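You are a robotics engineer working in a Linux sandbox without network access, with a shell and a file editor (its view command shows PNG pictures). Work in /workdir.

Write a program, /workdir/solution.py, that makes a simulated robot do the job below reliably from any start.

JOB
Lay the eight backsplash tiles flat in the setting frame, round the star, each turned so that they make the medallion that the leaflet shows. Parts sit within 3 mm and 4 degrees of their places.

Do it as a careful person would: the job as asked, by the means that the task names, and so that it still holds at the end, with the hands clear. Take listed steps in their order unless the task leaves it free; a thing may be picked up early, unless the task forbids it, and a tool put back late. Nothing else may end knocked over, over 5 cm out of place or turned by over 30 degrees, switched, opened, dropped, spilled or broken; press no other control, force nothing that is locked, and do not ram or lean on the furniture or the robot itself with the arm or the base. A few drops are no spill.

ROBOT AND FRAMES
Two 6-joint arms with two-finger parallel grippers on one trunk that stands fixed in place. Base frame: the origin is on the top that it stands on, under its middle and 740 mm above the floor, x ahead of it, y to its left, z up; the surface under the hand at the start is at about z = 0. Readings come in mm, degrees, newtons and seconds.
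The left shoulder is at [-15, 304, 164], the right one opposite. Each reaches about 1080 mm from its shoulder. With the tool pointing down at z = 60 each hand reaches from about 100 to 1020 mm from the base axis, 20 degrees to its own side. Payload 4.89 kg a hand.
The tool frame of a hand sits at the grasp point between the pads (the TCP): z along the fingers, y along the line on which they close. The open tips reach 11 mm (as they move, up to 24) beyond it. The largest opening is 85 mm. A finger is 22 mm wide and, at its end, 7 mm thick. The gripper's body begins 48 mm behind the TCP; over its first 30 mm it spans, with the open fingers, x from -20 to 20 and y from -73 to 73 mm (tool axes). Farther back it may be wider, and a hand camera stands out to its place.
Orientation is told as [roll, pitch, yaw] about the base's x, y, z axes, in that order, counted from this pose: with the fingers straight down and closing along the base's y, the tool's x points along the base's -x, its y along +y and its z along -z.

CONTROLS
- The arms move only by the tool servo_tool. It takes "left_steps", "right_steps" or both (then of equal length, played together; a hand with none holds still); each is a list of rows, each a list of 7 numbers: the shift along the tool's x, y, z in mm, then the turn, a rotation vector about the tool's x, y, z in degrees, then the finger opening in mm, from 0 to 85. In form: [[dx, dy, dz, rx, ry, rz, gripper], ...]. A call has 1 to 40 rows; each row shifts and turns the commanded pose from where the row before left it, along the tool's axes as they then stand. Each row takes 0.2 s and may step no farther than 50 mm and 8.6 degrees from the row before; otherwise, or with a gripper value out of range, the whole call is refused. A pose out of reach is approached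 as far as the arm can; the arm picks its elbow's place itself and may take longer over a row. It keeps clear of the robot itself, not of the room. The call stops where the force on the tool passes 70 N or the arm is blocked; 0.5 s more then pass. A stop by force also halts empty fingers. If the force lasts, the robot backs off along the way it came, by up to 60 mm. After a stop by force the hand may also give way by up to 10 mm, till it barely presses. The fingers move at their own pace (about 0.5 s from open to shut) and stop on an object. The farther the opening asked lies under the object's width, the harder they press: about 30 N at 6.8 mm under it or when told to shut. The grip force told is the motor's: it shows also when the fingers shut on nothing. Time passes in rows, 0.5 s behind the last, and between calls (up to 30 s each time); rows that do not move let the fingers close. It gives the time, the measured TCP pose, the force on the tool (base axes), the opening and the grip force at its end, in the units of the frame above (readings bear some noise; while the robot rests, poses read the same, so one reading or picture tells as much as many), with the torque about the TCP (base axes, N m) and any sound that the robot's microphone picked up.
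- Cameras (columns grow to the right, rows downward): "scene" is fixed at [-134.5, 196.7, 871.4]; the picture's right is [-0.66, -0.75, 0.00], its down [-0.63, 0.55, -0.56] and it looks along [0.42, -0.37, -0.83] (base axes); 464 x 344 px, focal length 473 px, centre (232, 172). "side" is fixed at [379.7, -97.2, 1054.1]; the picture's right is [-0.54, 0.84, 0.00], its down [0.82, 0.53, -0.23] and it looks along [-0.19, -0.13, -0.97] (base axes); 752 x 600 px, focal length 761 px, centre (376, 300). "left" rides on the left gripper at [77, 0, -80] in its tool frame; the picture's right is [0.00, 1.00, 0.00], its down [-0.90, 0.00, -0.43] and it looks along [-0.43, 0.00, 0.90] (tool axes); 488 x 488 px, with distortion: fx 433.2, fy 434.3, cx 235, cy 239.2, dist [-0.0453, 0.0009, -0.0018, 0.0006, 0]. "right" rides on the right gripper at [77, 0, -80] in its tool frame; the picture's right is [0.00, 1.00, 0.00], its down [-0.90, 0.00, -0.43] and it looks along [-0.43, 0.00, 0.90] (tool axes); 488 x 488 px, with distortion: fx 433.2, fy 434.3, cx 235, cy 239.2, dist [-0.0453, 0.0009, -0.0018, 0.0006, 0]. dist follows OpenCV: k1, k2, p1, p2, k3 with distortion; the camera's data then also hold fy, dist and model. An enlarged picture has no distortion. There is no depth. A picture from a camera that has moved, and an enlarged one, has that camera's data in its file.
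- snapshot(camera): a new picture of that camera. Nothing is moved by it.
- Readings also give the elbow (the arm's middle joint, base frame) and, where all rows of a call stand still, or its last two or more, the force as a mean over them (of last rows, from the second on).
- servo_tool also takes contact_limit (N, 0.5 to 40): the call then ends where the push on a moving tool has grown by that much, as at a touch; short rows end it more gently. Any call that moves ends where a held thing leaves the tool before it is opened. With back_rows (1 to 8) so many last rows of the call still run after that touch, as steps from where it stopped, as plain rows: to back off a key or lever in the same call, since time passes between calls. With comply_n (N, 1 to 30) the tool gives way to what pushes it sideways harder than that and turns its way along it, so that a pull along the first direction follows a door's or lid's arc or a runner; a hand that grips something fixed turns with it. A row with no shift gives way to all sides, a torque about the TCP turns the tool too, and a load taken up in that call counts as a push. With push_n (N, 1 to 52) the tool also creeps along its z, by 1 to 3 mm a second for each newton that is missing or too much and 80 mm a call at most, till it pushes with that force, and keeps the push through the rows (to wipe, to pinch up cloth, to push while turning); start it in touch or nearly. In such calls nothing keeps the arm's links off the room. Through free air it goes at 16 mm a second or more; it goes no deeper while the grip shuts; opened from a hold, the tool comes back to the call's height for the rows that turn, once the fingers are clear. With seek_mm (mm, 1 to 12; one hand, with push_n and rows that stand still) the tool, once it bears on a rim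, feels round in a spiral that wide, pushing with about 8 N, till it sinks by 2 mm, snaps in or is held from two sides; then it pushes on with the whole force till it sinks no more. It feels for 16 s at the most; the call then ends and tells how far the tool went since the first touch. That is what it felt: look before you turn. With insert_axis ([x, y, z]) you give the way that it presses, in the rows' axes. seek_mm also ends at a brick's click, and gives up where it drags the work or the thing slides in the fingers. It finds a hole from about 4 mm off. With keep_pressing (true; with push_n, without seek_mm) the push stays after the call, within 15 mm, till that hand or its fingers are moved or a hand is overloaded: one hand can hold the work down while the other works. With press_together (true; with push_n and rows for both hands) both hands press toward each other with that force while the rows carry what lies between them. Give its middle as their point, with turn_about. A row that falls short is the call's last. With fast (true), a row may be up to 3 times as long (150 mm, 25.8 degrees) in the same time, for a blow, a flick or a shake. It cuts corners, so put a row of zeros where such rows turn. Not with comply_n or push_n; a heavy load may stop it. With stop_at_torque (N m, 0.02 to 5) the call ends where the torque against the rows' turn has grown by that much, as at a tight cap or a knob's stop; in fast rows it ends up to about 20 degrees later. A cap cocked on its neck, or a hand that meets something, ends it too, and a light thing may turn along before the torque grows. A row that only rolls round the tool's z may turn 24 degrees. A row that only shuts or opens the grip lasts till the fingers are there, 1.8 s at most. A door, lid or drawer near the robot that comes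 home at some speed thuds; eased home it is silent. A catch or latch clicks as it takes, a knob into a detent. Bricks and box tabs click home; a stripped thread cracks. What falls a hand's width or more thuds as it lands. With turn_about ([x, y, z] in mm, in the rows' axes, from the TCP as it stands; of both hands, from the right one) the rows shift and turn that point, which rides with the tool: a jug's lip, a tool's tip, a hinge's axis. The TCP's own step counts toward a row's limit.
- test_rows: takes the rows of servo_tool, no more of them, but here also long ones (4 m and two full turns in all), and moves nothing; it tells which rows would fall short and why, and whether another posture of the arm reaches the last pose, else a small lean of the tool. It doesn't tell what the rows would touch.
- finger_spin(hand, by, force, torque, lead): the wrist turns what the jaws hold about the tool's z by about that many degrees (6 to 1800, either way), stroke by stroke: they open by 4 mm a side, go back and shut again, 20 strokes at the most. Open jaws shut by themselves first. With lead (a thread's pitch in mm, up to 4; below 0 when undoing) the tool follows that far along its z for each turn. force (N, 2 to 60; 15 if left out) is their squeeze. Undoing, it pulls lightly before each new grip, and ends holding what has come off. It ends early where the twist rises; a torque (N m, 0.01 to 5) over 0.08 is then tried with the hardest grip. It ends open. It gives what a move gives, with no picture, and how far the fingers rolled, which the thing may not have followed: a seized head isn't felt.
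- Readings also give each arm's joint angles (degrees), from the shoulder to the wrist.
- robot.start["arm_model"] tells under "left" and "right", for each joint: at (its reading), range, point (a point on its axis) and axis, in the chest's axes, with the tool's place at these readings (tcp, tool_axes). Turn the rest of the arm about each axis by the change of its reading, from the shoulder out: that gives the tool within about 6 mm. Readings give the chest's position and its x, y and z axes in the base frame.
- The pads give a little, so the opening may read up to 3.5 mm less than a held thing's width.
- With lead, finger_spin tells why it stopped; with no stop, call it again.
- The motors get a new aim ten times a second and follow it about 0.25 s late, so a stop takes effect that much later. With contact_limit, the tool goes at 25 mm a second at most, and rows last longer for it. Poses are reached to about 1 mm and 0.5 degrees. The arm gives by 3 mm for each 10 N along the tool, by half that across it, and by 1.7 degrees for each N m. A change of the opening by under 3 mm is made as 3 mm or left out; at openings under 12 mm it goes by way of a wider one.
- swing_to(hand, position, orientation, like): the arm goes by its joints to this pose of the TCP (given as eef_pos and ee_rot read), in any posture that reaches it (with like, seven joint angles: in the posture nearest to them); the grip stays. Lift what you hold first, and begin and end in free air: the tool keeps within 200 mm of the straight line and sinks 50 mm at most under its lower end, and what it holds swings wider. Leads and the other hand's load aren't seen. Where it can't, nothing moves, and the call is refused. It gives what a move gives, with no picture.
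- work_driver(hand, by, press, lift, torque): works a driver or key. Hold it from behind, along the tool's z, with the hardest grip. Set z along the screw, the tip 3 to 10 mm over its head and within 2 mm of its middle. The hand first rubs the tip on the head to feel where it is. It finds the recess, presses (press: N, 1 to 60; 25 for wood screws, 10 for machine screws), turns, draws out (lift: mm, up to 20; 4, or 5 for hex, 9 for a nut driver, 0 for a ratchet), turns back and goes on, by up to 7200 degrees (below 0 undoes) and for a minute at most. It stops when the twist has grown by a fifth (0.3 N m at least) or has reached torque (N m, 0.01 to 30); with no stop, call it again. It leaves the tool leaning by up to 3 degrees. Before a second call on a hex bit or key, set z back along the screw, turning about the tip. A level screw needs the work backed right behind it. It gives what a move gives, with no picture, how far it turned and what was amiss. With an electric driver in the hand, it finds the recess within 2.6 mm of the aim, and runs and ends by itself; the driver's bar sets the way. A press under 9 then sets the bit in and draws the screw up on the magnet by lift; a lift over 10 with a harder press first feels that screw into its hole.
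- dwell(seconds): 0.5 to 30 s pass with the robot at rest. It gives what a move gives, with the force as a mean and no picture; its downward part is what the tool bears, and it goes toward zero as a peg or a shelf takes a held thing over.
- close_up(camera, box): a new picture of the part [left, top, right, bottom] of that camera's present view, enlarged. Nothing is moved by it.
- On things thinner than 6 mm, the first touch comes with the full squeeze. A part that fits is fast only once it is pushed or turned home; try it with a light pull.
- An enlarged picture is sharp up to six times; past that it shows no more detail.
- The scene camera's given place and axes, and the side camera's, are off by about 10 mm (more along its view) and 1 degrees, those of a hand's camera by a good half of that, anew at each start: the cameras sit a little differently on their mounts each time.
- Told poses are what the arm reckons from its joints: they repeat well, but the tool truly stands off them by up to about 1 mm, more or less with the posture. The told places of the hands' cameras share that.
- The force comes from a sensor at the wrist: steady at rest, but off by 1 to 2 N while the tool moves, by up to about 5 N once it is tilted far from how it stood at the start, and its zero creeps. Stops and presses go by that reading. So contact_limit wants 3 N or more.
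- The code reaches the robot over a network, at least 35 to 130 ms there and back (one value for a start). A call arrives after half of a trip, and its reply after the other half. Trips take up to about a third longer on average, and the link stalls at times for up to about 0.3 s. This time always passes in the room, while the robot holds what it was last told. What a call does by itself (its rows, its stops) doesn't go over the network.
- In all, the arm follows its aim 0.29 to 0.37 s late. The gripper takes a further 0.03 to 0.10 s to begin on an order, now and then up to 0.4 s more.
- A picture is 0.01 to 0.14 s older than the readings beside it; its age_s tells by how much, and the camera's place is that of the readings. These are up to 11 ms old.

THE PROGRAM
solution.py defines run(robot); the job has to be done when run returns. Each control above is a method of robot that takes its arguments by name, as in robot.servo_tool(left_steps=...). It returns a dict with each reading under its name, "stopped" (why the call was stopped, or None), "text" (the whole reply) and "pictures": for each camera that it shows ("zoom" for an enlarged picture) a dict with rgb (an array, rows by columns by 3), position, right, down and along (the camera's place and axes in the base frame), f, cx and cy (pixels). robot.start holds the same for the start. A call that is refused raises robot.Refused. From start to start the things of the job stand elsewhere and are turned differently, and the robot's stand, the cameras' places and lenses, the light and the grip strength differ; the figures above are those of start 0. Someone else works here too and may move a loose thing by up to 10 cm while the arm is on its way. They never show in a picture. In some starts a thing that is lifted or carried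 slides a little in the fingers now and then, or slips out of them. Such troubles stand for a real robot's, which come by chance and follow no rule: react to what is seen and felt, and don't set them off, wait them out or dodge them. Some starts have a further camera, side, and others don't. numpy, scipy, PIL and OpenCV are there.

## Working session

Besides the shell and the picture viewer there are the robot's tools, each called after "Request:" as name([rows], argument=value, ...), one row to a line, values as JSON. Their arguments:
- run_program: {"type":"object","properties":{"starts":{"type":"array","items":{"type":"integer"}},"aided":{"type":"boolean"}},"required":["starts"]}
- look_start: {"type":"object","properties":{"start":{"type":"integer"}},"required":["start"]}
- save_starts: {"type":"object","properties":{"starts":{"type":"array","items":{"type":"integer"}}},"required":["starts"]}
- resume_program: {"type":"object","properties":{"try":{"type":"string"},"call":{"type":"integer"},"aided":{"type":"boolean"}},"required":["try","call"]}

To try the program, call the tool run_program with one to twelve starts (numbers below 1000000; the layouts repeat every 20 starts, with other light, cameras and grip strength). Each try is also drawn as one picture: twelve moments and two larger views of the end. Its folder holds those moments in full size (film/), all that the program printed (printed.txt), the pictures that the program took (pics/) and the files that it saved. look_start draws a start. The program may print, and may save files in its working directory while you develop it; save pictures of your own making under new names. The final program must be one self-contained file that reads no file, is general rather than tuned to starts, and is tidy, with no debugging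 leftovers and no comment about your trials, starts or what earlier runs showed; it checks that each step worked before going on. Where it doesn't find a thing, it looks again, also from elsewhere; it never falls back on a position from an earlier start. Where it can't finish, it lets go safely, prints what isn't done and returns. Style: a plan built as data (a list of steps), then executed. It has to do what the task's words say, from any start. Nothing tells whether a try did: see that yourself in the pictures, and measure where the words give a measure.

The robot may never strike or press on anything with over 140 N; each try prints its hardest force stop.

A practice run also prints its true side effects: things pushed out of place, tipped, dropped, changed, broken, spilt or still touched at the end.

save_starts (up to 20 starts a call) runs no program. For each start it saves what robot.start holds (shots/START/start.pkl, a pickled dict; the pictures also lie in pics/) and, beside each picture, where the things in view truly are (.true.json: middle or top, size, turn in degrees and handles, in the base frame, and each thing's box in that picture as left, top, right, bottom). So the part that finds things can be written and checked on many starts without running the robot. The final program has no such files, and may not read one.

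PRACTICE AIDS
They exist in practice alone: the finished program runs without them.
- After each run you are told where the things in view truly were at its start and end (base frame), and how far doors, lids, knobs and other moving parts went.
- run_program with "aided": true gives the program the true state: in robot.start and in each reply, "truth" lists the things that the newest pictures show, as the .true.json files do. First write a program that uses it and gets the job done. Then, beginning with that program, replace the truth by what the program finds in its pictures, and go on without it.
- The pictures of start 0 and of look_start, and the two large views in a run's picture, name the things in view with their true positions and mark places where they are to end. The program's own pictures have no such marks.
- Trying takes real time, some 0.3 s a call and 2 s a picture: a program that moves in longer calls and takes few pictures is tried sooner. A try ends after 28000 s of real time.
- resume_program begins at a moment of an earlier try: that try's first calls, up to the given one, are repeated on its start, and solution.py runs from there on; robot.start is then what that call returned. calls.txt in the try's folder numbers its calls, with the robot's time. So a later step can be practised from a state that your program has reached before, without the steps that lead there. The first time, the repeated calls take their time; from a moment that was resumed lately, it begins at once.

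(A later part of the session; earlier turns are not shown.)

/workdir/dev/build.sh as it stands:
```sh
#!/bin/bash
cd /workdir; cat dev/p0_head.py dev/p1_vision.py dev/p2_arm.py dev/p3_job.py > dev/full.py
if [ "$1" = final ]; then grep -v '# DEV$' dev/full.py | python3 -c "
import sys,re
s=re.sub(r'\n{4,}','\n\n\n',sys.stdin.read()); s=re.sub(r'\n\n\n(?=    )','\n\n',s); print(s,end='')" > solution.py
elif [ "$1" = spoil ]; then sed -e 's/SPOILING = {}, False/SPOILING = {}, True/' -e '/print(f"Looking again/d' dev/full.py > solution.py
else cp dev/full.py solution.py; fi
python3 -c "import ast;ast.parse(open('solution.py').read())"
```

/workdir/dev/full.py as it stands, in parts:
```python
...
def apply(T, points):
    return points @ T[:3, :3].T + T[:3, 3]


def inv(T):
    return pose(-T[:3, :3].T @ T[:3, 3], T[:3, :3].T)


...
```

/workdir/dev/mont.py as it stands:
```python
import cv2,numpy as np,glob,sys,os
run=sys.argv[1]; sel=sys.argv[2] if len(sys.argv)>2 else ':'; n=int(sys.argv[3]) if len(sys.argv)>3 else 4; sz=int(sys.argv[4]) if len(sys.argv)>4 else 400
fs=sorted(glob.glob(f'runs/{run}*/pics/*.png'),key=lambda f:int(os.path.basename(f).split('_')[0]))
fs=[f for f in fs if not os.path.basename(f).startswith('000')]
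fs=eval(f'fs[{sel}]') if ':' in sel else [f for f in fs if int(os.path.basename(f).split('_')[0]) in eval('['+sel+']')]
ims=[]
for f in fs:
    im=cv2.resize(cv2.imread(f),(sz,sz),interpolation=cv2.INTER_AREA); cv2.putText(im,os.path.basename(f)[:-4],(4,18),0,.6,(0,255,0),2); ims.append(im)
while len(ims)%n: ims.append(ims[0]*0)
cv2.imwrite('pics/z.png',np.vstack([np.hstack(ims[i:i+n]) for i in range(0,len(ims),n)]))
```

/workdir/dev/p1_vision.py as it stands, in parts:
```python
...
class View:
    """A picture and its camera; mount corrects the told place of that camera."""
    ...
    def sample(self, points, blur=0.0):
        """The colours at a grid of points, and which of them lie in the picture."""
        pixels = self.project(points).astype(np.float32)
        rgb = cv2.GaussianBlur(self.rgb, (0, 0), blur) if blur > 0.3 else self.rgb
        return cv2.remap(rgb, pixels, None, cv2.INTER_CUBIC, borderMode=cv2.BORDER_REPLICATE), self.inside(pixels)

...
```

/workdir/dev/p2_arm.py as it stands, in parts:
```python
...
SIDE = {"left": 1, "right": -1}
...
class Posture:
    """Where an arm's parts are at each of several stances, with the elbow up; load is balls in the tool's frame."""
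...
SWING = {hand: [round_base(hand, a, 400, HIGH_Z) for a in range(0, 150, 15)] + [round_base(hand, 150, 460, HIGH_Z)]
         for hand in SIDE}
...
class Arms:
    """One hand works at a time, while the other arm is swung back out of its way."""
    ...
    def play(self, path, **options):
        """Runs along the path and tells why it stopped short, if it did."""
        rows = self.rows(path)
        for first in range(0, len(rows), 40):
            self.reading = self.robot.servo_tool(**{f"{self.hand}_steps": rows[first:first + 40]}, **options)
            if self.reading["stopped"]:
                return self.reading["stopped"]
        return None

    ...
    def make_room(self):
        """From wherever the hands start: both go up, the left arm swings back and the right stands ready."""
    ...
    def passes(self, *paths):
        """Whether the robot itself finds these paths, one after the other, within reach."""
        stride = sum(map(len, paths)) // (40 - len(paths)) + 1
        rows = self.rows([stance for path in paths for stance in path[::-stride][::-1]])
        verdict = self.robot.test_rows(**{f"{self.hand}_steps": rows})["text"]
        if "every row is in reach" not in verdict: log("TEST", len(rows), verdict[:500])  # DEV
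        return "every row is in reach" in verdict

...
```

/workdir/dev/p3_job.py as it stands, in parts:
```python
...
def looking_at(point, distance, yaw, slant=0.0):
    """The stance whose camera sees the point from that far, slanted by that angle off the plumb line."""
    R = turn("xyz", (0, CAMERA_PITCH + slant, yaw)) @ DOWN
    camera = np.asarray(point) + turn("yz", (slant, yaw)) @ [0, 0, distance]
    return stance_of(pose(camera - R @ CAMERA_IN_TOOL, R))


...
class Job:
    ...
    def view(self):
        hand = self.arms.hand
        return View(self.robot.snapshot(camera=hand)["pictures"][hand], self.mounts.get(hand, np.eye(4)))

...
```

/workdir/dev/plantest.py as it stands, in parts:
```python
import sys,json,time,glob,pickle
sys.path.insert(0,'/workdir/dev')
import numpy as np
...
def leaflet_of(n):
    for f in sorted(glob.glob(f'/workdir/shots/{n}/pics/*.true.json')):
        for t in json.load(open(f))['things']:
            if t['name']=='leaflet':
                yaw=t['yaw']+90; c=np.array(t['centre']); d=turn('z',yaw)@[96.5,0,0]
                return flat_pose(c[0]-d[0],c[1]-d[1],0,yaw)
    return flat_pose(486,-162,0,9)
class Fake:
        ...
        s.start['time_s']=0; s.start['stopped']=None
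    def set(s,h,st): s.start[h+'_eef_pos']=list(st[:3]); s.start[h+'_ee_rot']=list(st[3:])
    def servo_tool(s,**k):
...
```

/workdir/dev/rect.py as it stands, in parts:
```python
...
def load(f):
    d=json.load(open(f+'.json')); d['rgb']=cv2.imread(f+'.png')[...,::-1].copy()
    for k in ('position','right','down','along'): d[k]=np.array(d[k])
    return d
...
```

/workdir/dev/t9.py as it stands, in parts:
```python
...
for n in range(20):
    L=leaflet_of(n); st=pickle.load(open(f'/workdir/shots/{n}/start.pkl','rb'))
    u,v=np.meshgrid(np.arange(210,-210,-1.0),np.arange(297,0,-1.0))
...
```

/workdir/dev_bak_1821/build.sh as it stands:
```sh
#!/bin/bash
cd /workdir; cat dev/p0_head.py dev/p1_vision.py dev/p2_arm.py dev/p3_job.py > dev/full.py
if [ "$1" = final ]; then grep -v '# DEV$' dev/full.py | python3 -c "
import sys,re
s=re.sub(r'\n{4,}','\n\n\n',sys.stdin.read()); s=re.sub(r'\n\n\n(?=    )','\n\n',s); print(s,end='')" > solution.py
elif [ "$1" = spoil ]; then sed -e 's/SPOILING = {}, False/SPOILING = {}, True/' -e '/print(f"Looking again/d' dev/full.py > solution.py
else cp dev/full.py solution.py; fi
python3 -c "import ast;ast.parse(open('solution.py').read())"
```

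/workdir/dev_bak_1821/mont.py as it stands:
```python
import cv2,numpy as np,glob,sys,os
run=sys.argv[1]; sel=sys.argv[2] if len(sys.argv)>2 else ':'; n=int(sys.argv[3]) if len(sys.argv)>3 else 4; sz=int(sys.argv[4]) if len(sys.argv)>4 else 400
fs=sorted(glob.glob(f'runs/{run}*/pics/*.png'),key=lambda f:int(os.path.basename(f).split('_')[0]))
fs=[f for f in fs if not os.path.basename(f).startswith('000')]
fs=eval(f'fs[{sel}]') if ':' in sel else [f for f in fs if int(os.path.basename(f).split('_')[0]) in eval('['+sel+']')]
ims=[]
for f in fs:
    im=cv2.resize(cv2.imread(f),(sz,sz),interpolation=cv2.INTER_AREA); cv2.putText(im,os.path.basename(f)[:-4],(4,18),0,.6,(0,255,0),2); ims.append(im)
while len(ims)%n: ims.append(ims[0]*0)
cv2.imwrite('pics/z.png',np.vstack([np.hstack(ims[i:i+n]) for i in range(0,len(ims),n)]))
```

```bash
cd /workdir; cat runs/018_start2007/calls.txt | tr '\n' ';' | sed 's/ s / /g; s/servo_tool/S/g; s/snapshot/P/g; s/test_rows/T/g' | cut -c1-3000; echo; ls runs/018_start2007/film; python3 - <<'E'
import json,glob,numpy as np
for f in sorted(glob.glob('/workdir/runs/018_start2007/pics/*.json'))[4:50]:
    d=json.load(open(f)); print(f[-14:-5],np.round(d['position']).astype(int),np.round(d['along'],2),np.round(d['right'],2))
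E
```

```text
1 1.4 S;2 2.7 S;3 9.7 S;4 11.3 S;5 11.4 T;6 13.2 S;7 13.2 P;8 13.4 T;9 15.9 S;10 15.9 P;11 16.1 T;12 18.6 S;13 18.6 P;14 19.1 T;15 21.7 S;16 21.8 P;17 21.9 T;18 25.5 S;19 25.6 P;20 25.7 T;21 28.9 S;22 28.9 P;23 29.0 T;24 32.3 S;25 32.3 P;26 32.4 T;27 35.7 S;28 35.7 P;29 35.8 T;30 38.7 S;31 38.7 P;32 45.8 T;33 48.2 S;34 48.2 P;35 49.9 S;36 51.8 S;37 53.4 S;38 54.7 S;39 55.7 S;40 57.0 S;41 57.0 T;42 58.7 S;43 58.7 P;44 60.4 T;45 63.4 S;46 63.5 P;47 64.5 T;48 70.0 S;49 70.0 P;50 71.3 T;51 72.7 S;52 72.8 P;53 73.5 T;54 75.0 S;55 75.0 P;56 76.0 T;57 83.6 S;58 83.6 P;59 84.5 T;60 86.3 S;61 86.3 P;62 87.1 T;63 89.6 S;64 90.5 S;65 90.5 T;66 94.5 S;67 94.5 P;68 95.6 T;69 98.7 S;70 98.7 P;71 99.9 T;72 102.4 S;73 102.4 P;74 103.6 T;75 105.2 S;76 105.2 P;77 106.2 T;78 109.2 S;79 109.2 P;80 110.0 T;81 114.1 S;82 114.1 P;83 114.9 T;84 117.2 S;85 117.2 P;86 118.1 T;87 119.5 S;88 119.5 P;89 121.4 T;90 121.5 T;91 125.1 S;92 125.2 P;93 125.9 T;94 128.4 S;95 128.4 P;96 130.2 T;97 133.1 S;98 133.1 P;99 134.8 T;100 138.9 S;101 138.9 P;102 141.3 T;103 143.5 S;104 143.6 P;105 145.1 T;106 148.1 S;107 148.2 P;108 149.6 T;109 152.1 S;110 152.1 P;111 153.6 T;112 156.2 S;113 156.2 P;114 157.7 T;115 159.8 S;116 159.8 P;117 161.5 S;118 163.3 S;119 164.9 S;120 166.6 S;121 166.6 P;122 170.5 S;123 170.6 P;124 171.6 S;125 174.5 S;126 174.6 P;127 175.6 S;128 177.5 S;129 177.5 P;130 177.9 T;131 180.1 S;132 180.2 P;133 181.7 S;134 183.6 S;135 185.2 S;136 186.8 S;137 186.9 P;138 193.2 S;139 193.2 P;140 194.3 S;141 197.1 S;142 197.2 P;143 198.2 S;144 200.1 S;145 200.1 P;146 200.3 T;147 203.6 S;148 210.6 S;149 217.6 S;150 217.7 T;151 220.9 S;152 221.0 P;153 221.1 T;154 224.7 S;155 224.7 P;156 224.8 T;157 228.1 S;158 228.1 P;159 228.2 T;160 231.4 S;161 231.5 P;162 231.6 T;163 234.8 S;164 234.9 P;165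 234.9 T;166 237.8 S;167 237.8 P;168 238.0 T;169 241.9 S;170 241.9 P;171 243.1 S;172 243.1 T;173 244.8 S;174 244.8 P;175 246.3 T;176 248.4 S;177 248.4 P;178 250.1 S;179 251.9 S;180 253.6 S;181 255.2 S;182 255.2 P;183 259.2 S;184 259.2 P;185 260.3 S;186 263.0 S;187 263.0 P;188 264.5 S;189 266.4 S;190 266.4 P;191 266.6 T;192 269.9 S;193 269.9 P;194 271.6 S;195 273.4 S;196 275.1 S;197 276.8 S;198 276.9 P;199 284.4 S;200 284.4 P;201 285.5 S;202 288.2 S;203 288.2 P;204 289.3 S;205 291.2 S;206 291.2 P;207 291.9 T;208 293.6 S;209 293.6 P;210 295.5 S;211 297.3 S;212 299.1 S;213 300.8 S;214 300.8 P;215 302.7 S;216 302.8 P;217 303.8 S;218 306.0 S;219 306.1 P;220 307.1 S;221 309.0 S;222 309.0 P;223 309.4 T;224 316.1 S;225 316.1 P;226 318.2 S;227 320.1 S;228 321.7 S;229 323.4 S;230 323.4 P;231 328.8 S;232 328.8 P;233 329.9 S;234 332.1 S;235 332.1 P;236 333.2 S;237 335.1 S;238 335.1 P;239 335.5 T;240 340.9 S;241 340.9 P;242 342.8 S;243 344.6 S;244 346.2 S;245 347.9 S;246 347.9 P;247 355.8 S;248 355.9 P;249 357.0 S;250 358.9 S;251 359.0 P;252 360.1 S;253 361.9 S;254 361.9 P;255 362.1 T;256 365.5 S;257 372.7 S;258 379.7 S;259 379.8 T;260 384.3 S;261 384.3 P;262 386.0 S;263 387.9 S;264 389.5 S;265 391.1 S;26

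00_0s.png
01_29s.png
02_52s.png
03_75s.png
04_96s.png
05_125s.png
06_150s.png
07_185s.png
08_225s.png
09_284s.png
10_335s.png
11_407s.png
008_right [ 300 -430  500] [ 0. -0. -1.] [ 0.  1. -0.]
012_right [ 299 -130  498] [ 0. -0. -1.] [ 0.  1. -0.]
015_right [300 170 500] [-0. -0. -1.] [-0.  1. -0.]
019_right [173 -79 249] [ 0.43  0.07 -0.9 ] [-0.15  0.99  0.  ]
022_right [257 -22 150] [-0.05 -0.43 -0.9 ] [ 0.99 -0.11 -0.  ]
026_right [170 -89 149] [ 0.43 -0.04 -0.9 ] [0.11 0.99 0.  ]
029_right [ 241 -174  150] [ 0.04  0.43 -0.9 ] [-0.99  0.11  0.  ]
033_right [ 324 -106  150] [-0.43  0.04 -0.9 ] [-0.11 -0.99  0.  ]
036_right [ 260 -204  250] [-0.07  0.43 -0.9 ] [-0.99 -0.15 -0.  ]
040_right [198  86 149] [ 0.26  0.34 -0.9 ] [-0.8  0.6  0. ]
051_right [244 147 339] [-0.  0. -1.] [-0.8  0.6  0. ]
055_right [360 132 320] [-0.34  0.04 -0.94] [0.12 0.99 0.  ]
059_right [128 162 318] [ 0.34 -0.05 -0.94] [-0.12 -0.99  0.  ]
062_right [170 239 339] [-0.01  0.01 -1.  ] [-0.12 -0.99 -0.  ]
065_right [ 55 254 320] [ 0.34 -0.04 -0.94] [-0.12 -0.99 -0.  ]
070_right [215 134 319] [-0.13  0.31 -0.94] [ 0.92  0.39 -0.  ]
073_right [381 200 340] [-0. -0. -1.] [ 0.92  0.4  -0.  ]
080_right [ 170 -328  340] [-0.01 -0.   -1.  ] [ 0.29  0.96 -0.  ]
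084_right [ 254 -250  320] [-0.24 -0.24 -0.94] [-0.69  0.72 -0.  ]
088_right [ 282 -363  319] [-0.33  0.1  -0.94] [0.29 0.96 0.  ]
091_right [ 230 -499  340] [-0. -0. -1.] [ 0.29  0.96 -0.  ]
095_right [ 315 -420  318] [-0.25 -0.24 -0.94] [-0.69  0.72  0.  ]
098_right [ 256 -613  319] [-0.07  0.34 -0.94] [0.97 0.23 0.  ]
102_right [ 420 -399  338] [-0.01 -0.   -1.  ] [ 0.97  0.24 -0.01]
105_right [ 447 -514  320] [-0.07  0.33 -0.94] [0.97 0.24 0.01]
110_right [ 420 -400  340] [-0. -0. -1.] [-0.24  0.97  0.  ]
113_right [ 281 -130  339] [-0. -0. -1.] [-0.23  0.97  0.  ]
117_right [314 -18 319] [-0.1  -0.33 -0.94] [-0.96  0.28  0.  ]
120_right [ 359 -214  320] [-0.23  0.25 -0.94] [0.73 0.69 0.  ]
124_right [119 -60 339] [ 0. -0. -1.] [0.73 0.69 0.  ]
127_right [234 -32 319] [-0.33 -0.08 -0.94] [-0.24  0.97  0.  ]
131_right [ 200 -144  320] [-0.24  0.24 -0.94] [ 0.73  0.69 -0.  ]
134_right [168 240 340] [ 0.  0. -1.] [0.73 0.69 0.  ]
138_right [303 271 149] [ 0.32 -0.29 -0.9 ] [ 0.67  0.74 -0.  ]
144_right [301 272 139] [ 0.32 -0.29 -0.9 ] [ 0.67  0.74 -0.  ]
146_right [ 224 -100  139] [ 0.43 -0.   -0.9 ] [0.01 1.   0.  ]
149_right [ 224 -100  124] [ 0.43  0.   -0.9 ] [-0.  1.  0.]
153_right [ 223 -100  164] [ 0.43 -0.   -0.9 ] [0.01 1.   0.  ]
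156_right [202  93 148] [ 0.26  0.34 -0.9 ] [-0.8  0.6 -0. ]
162_right [203  94 140] [ 0.26  0.34 -0.9 ] [-0.8  0.6 -0. ]
164_right [244  25 140] [ 0.   -0.43 -0.9 ] [ 1. -0.  0.]
168_right [246  26 121] [-0.01 -0.43 -0.9 ] [ 1.   -0.01 -0.01]
171_right [246  26 161] [-0.01 -0.43 -0.9 ] [ 1.   -0.01 -0.01]
/179_left [239   7 250] [ 0.03 -0.43 -0.9 ] [ 1.    0.07 -0.  ]
/183_left [ 321 -114  151] [-0.42  0.09 -0.9 ] [-0.2  -0.98  0.  ]
/186_left [261 -23 150] [-0.09 -0.43 -0.9 ] [ 0.98 -0.2   0.  ]
```

View /workdir/runs/018_start2007/film.png

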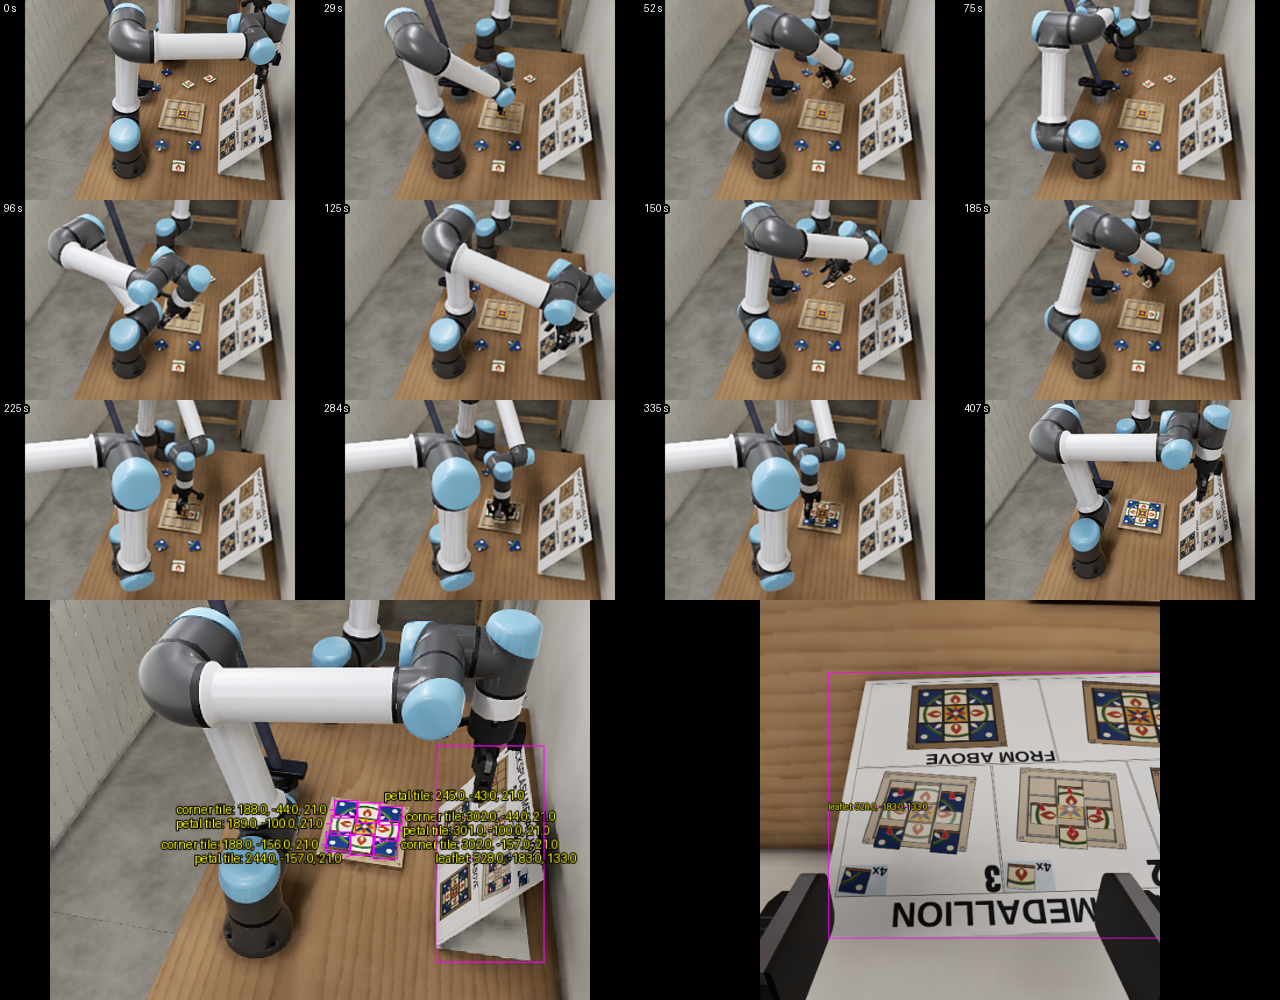

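```bash
cd /workdir; dev/build.sh; cat > dev/t10.py <<'E'
import sys; sys.path.insert(0,'/workdir/dev')
from plantest import *
ims=[]
for n in range(20):
    st=pickle.load(open(f'/workdir/shots/{n}/start.pkl','rb')); L=leaflet_of(n)
    xs,ys=np.arange(900,-500,-4.0),np.arange(1000,-1000,-4.0)
    g=np.stack([*np.meshgrid(xs,ys,indexing='ij'),np.zeros((len(xs),len(ys)))],-1)
    im=np.zeros(g.shape,np.float32)
    for k in ('left','right','scene','side'):
        if k in st['pictures']:
            V=View(st['pictures'][k]); c,seen=V.sample(g); seen&=apply(inv(V.camera),g)[...,2]>0; im[seen]=c[seen]
    im=np.clip(im,0,255).astype(np.uint8)[...,::-1].copy()
    rear=apply(L,np.array([[193,210,0],[193,-210,0.]]))[:,0].max()
    for x,col in((rear,(0,0,255)),(700,(0,255,0))): cv2.line(im,(0,int((900-x)/4)),(500,int((900-x)/4)),col,1)
    cv2.putText(im,f'{n} {rear:.0f}',(4,22),0,.7,(0,255,255),2); ims.append(im)
cv2.imwrite('/workdir/pics/z2.png',np.vstack([np.hstack(ims[i:i+4]) for i in range(0,20,4)]))
E
python3 dev/t10.py; python3 dev/mont.py 018_start2007 40,51,55,59,62,65,70,73,124,127,131,134 4 400
```

```text
(no output)
```

View /workdir/pics/z2.png

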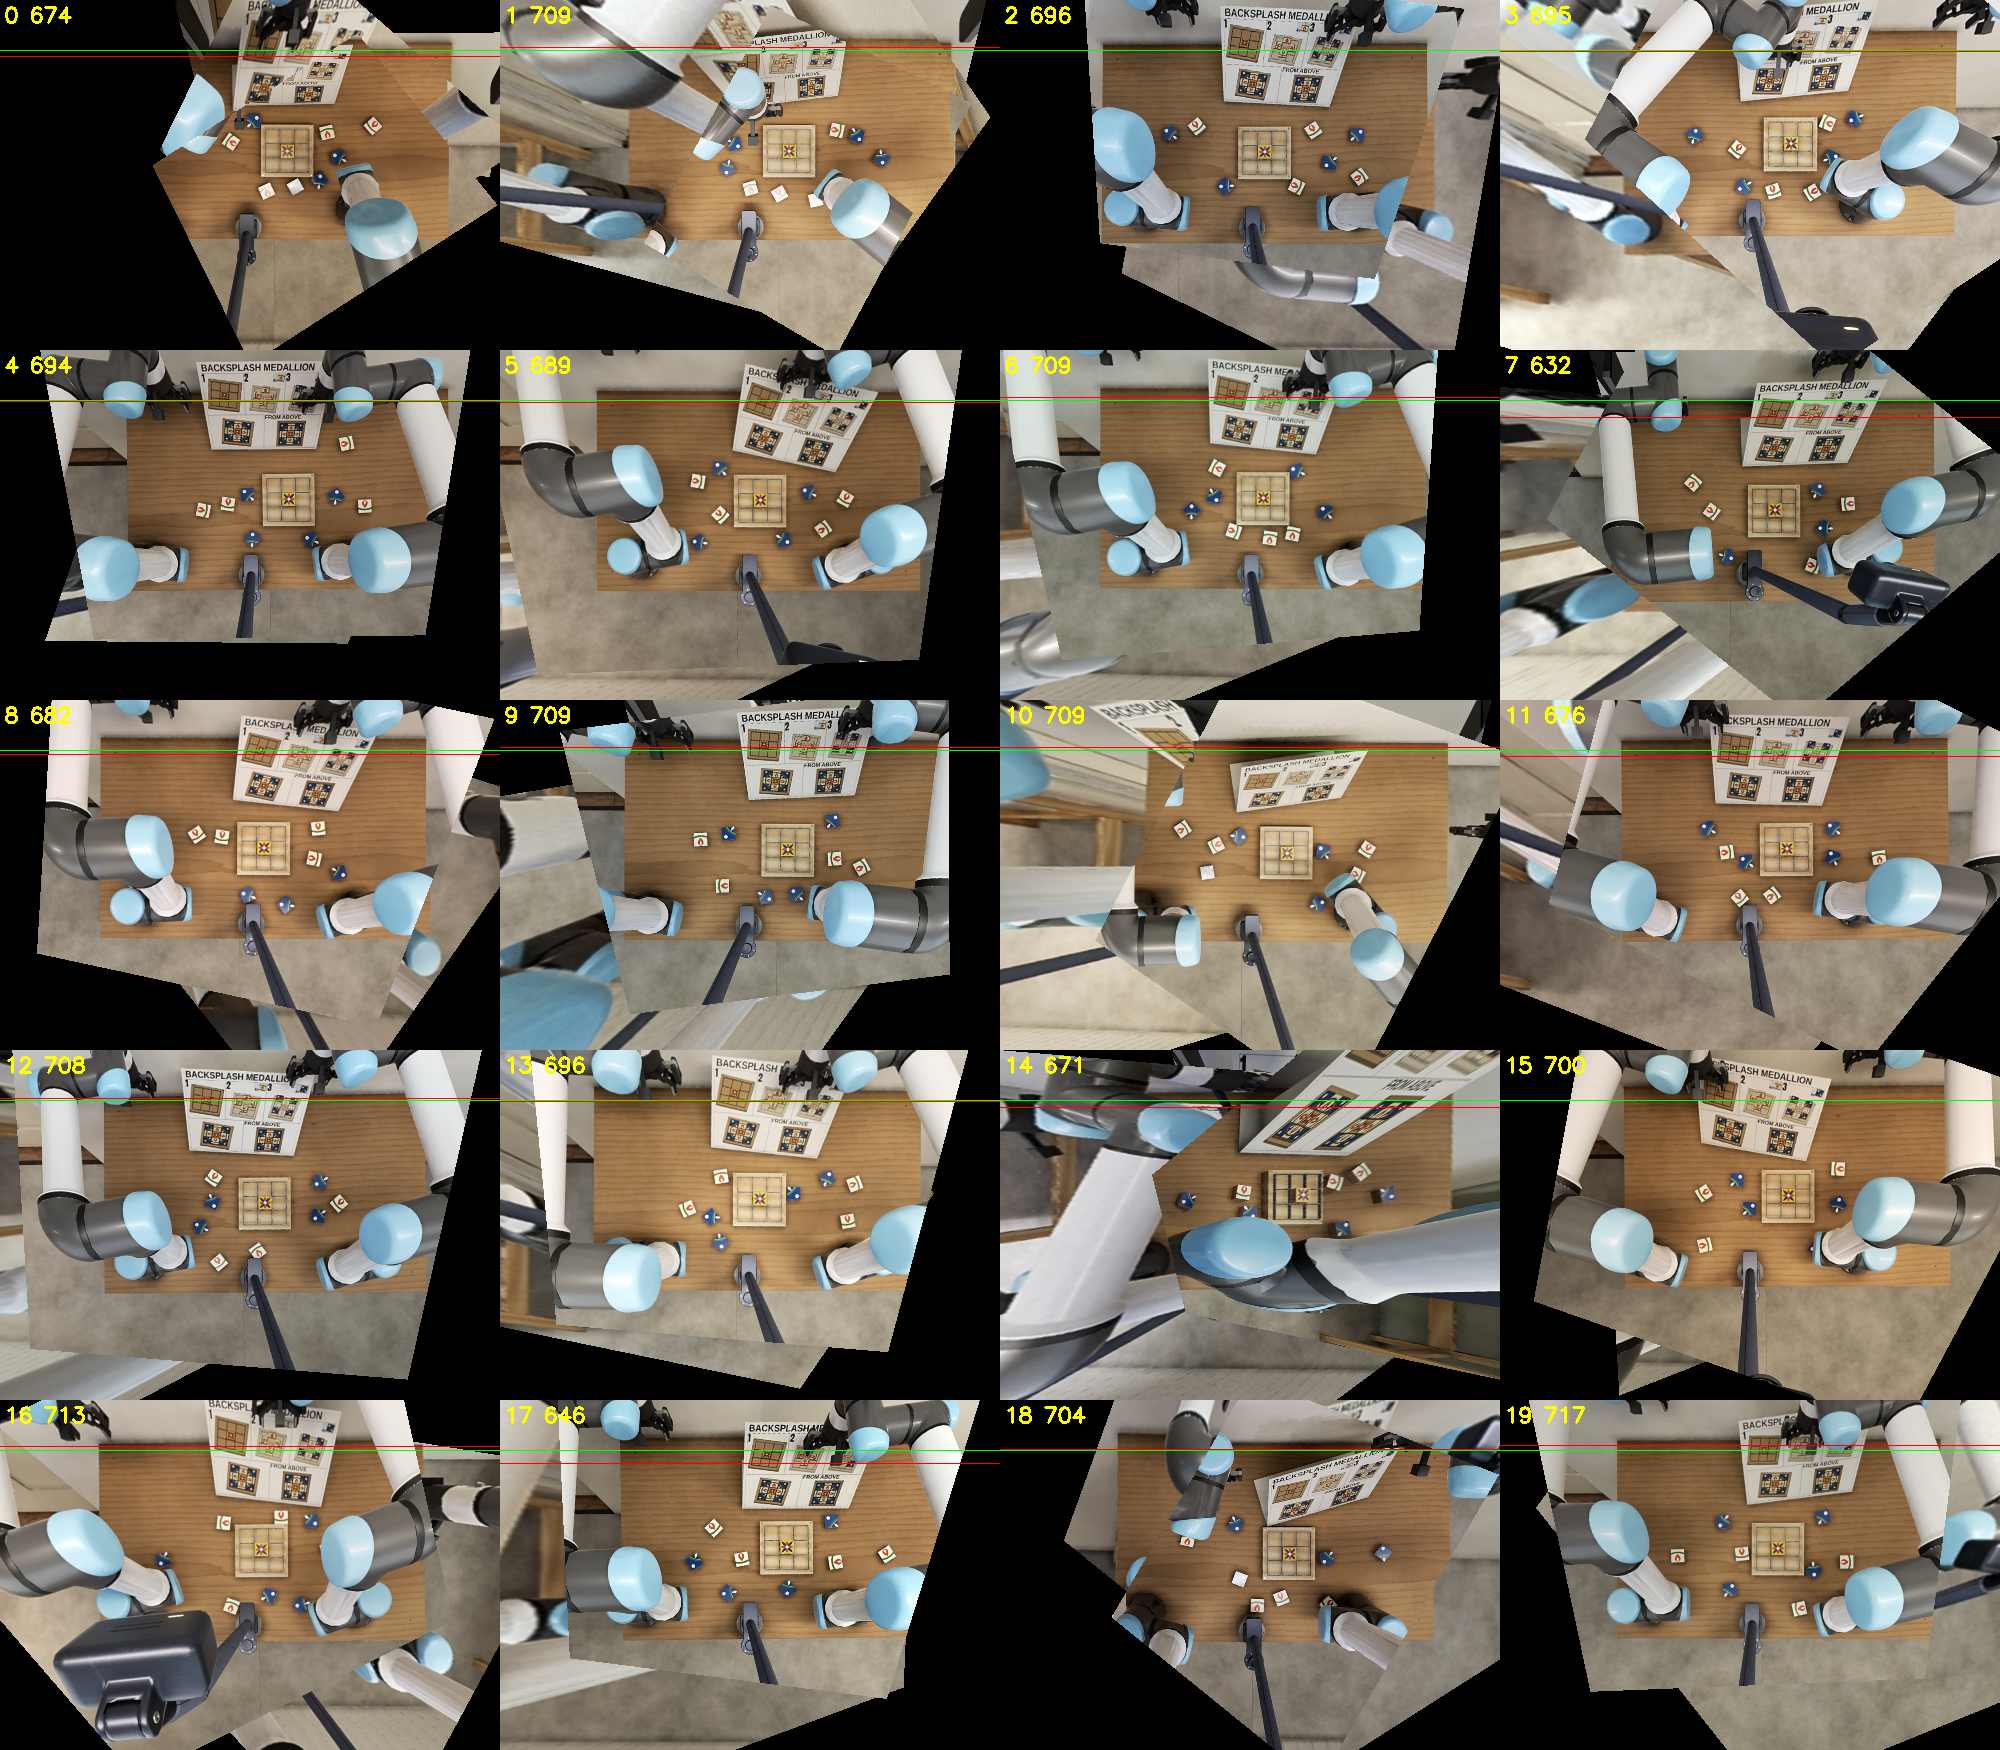

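View /workdir/pics/z.png

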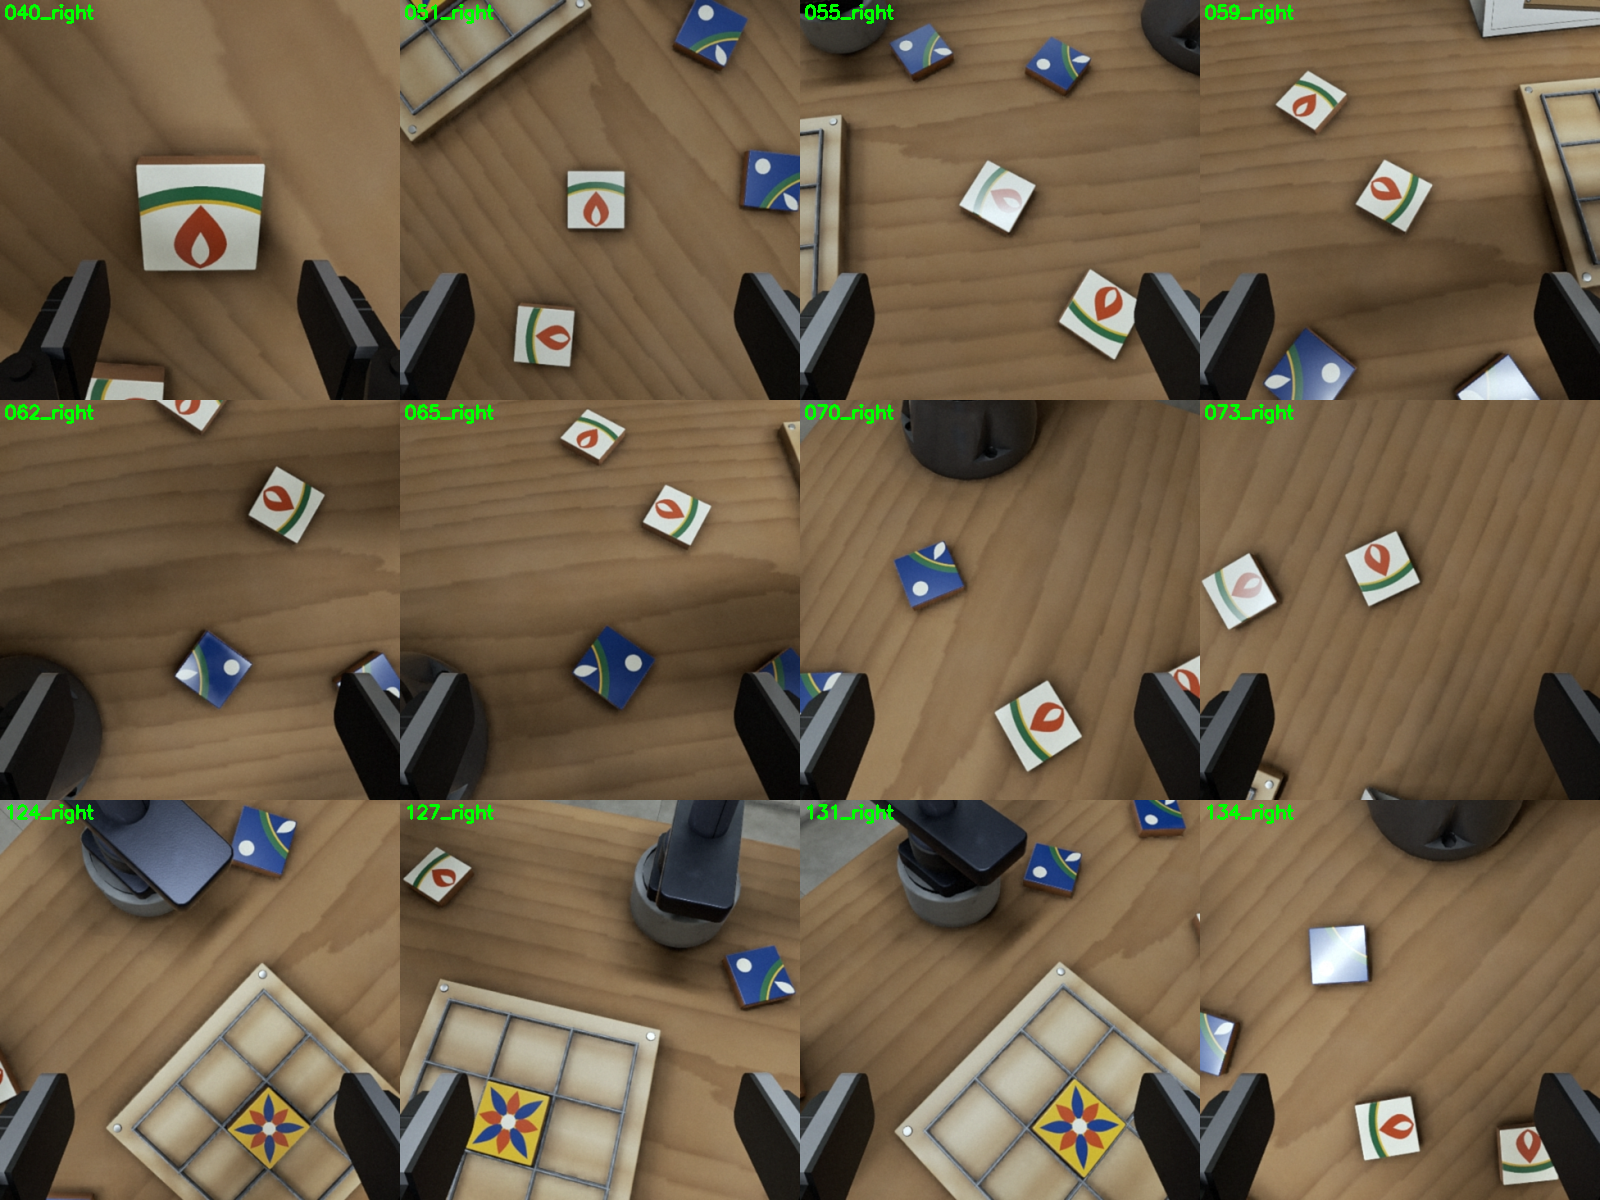

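```bash
cd /workdir; cat > dev/t11.py <<'E'
import sys; sys.path.insert(0,'/workdir/dev')
from plantest import *
def ext(h,p):
    b=Posture(h,np.array(p)).balls; lo=(b[...,:3]-b[...,3:]).min((0,1)); hi=(b[...,:3]+b[...,3:]).max((0,1)); return lo.round().astype(int).tolist(),hi.round().astype(int).tolist()
for h in SIDE: print(h,'swing',ext(h,SWING[h]),'ready',ext(h,SWING[h][:1]))
for x,sl in((300,0),(380,-12),(220,12)): print('survey',x,[ext('right',[looking_at((x,y,0),500,0,sl)])[1][0] for y in(-430,-130,170)])
for n in range(20):
    st=pickle.load(open(f'/workdir/shots/{n}/start.pkl','rb')); r=Fake(); 
    for h in SIDE: r.set(h,np.r_[st[h+'_eef_pos'],st[h+'_ee_rot']])
    a=Arms(r); rec={h:[] for h in SIDE}; old=a.play
    a.play=lambda p,**k:(rec[a.hand].extend(p),old(p,**k))[1]
    s0={h:ext(h,[np.r_[st[h+'_eef_pos'],st[h+'_ee_rot']]])[1][0] for h in SIDE}
    a.make_room(); print(n,s0,{h:ext(h,rec[h]) for h in SIDE})
ims=[]
for n in range(20):
    im=cv2.imread(f'/workdir/shots/{n}/pics/000_scene.png'); im=cv2.resize(im,(400,300)); cv2.putText(im,str(n),(4,22),0,.7,(0,255,255),2); ims.append(im)
cv2.imwrite('/workdir/pics/z2.png',np.vstack([np.hstack(ims[i:i+5]) for i in range(0,20,5)]))
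E
python3 dev/t11.py
```

```text
left swing ([-331, 185, 104], [542, 902, 687]) ready ([-90, 210, 104], [522, 482, 687])
right swing ([-331, -902, 104], [542, -185, 687]) ready ([-90, -482, 104], [522, -210, 687])
survey 300 [498, 498, 527]
survey 380 [448, 448, 483]
survey 220 [541, 541, 569]
0 {'left': 533, 'right': 346} {'left': ([-331, -81, 104], [542, 902, 687]), 'right': ([-93, -845, 104], [542, -184, 687])}
1 {'left': 455, 'right': 569} {'left': ([-331, -122, 104], [542, 902, 687]), 'right': ([-93, -714, 104], [569, -185, 687])}
2 {'left': 671, 'right': 566} {'left': ([-331, 162, 104], [671, 902, 687]), 'right': ([-90, -483, 104], [566, -175, 687])}
3 {'left': 530, 'right': 607} {'left': ([-331, -122, 104], [542, 902, 687]), 'right': ([-93, -671, 104], [607, -192, 687])}
4 {'left': 574, 'right': 575} {'left': ([-331, 158, 104], [574, 902, 687]), 'right': ([-90, -484, 104], [575, -153, 687])}
5 {'left': 721, 'right': 608} {'left': ([-331, 184, 104], [721, 902, 687]), 'right': ([-90, -485, 104], [608, -54, 687])}
6 {'left': 717, 'right': 603} {'left': ([-331, 184, 104], [717, 902, 687]), 'right': ([-90, -485, 104], [603, -74, 687])}
7 {'left': 520, 'right': 633} {'left': ([-331, 184, 104], [542, 902, 687]), 'right': ([-90, -483, 104], [633, -113, 687])}
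8 {'left': 708, 'right': 602} {'left': ([-331, 184, 104], [708, 902, 687]), 'right': ([-90, -485, 104], [602, -76, 687])}
9 {'left': 588, 'right': 587} {'left': ([-331, 123, 104], [588, 902, 687]), 'right': ([-90, -523, 104], [587, -206, 687])}
10 {'left': 691, 'right': 464} {'left': ([-331, 184, 104], [691, 902, 687]), 'right': ([-93, -688, 104], [542, -176, 687])}
11 {'left': 607, 'right': 605} {'left': ([-331, 60, 104], [607, 902, 687]), 'right': ([-90, -543, 104], [605, -205, 687])}
12 {'left': 654, 'right': 646} {'left': ([-331, 184, 104], [654, 902, 687]), 'right': ([-90, -484, 104], [646, -74, 687])}
13 {'left': 554, 'right': 606} {'left': ([-331, 184, 104], [554, 902, 687]), 'right': ([-90, -485, 104], [606, -65, 687])}
14 {'left': 620, 'right': 713} {'left': ([-331, -48, 104], [620, 902, 687]), 'right': ([-93, -621, 104], [713, -192, 687])}
15 {'left': 607, 'right': 667} {'left': ([-331, 59, 104], [607, 902, 687]), 'right': ([-90, -524, 104], [667, -208, 687])}
16 {'left': 602, 'right': 610} {'left': ([-331, 184, 104], [602, 902, 687]), 'right': ([-90, -485, 104], [610, -43, 687])}
17 {'left': 621, 'right': 577} {'left': ([-331, 184, 104], [621, 902, 687]), 'right': ([-90, -484, 104], [577, -150, 687])}
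18 {'left': 605, 'right': 686} {'left': ([-331, 65, 104], [605, 902, 687]), 'right': ([-90, -529, 104], [686, -208, 687])}
19 {'left': 733, 'right': 599} {'left': ([-331, 184, 104], [733, 902, 687]), 'right': ([-90, -484, 104], [599, -88, 687])}
```

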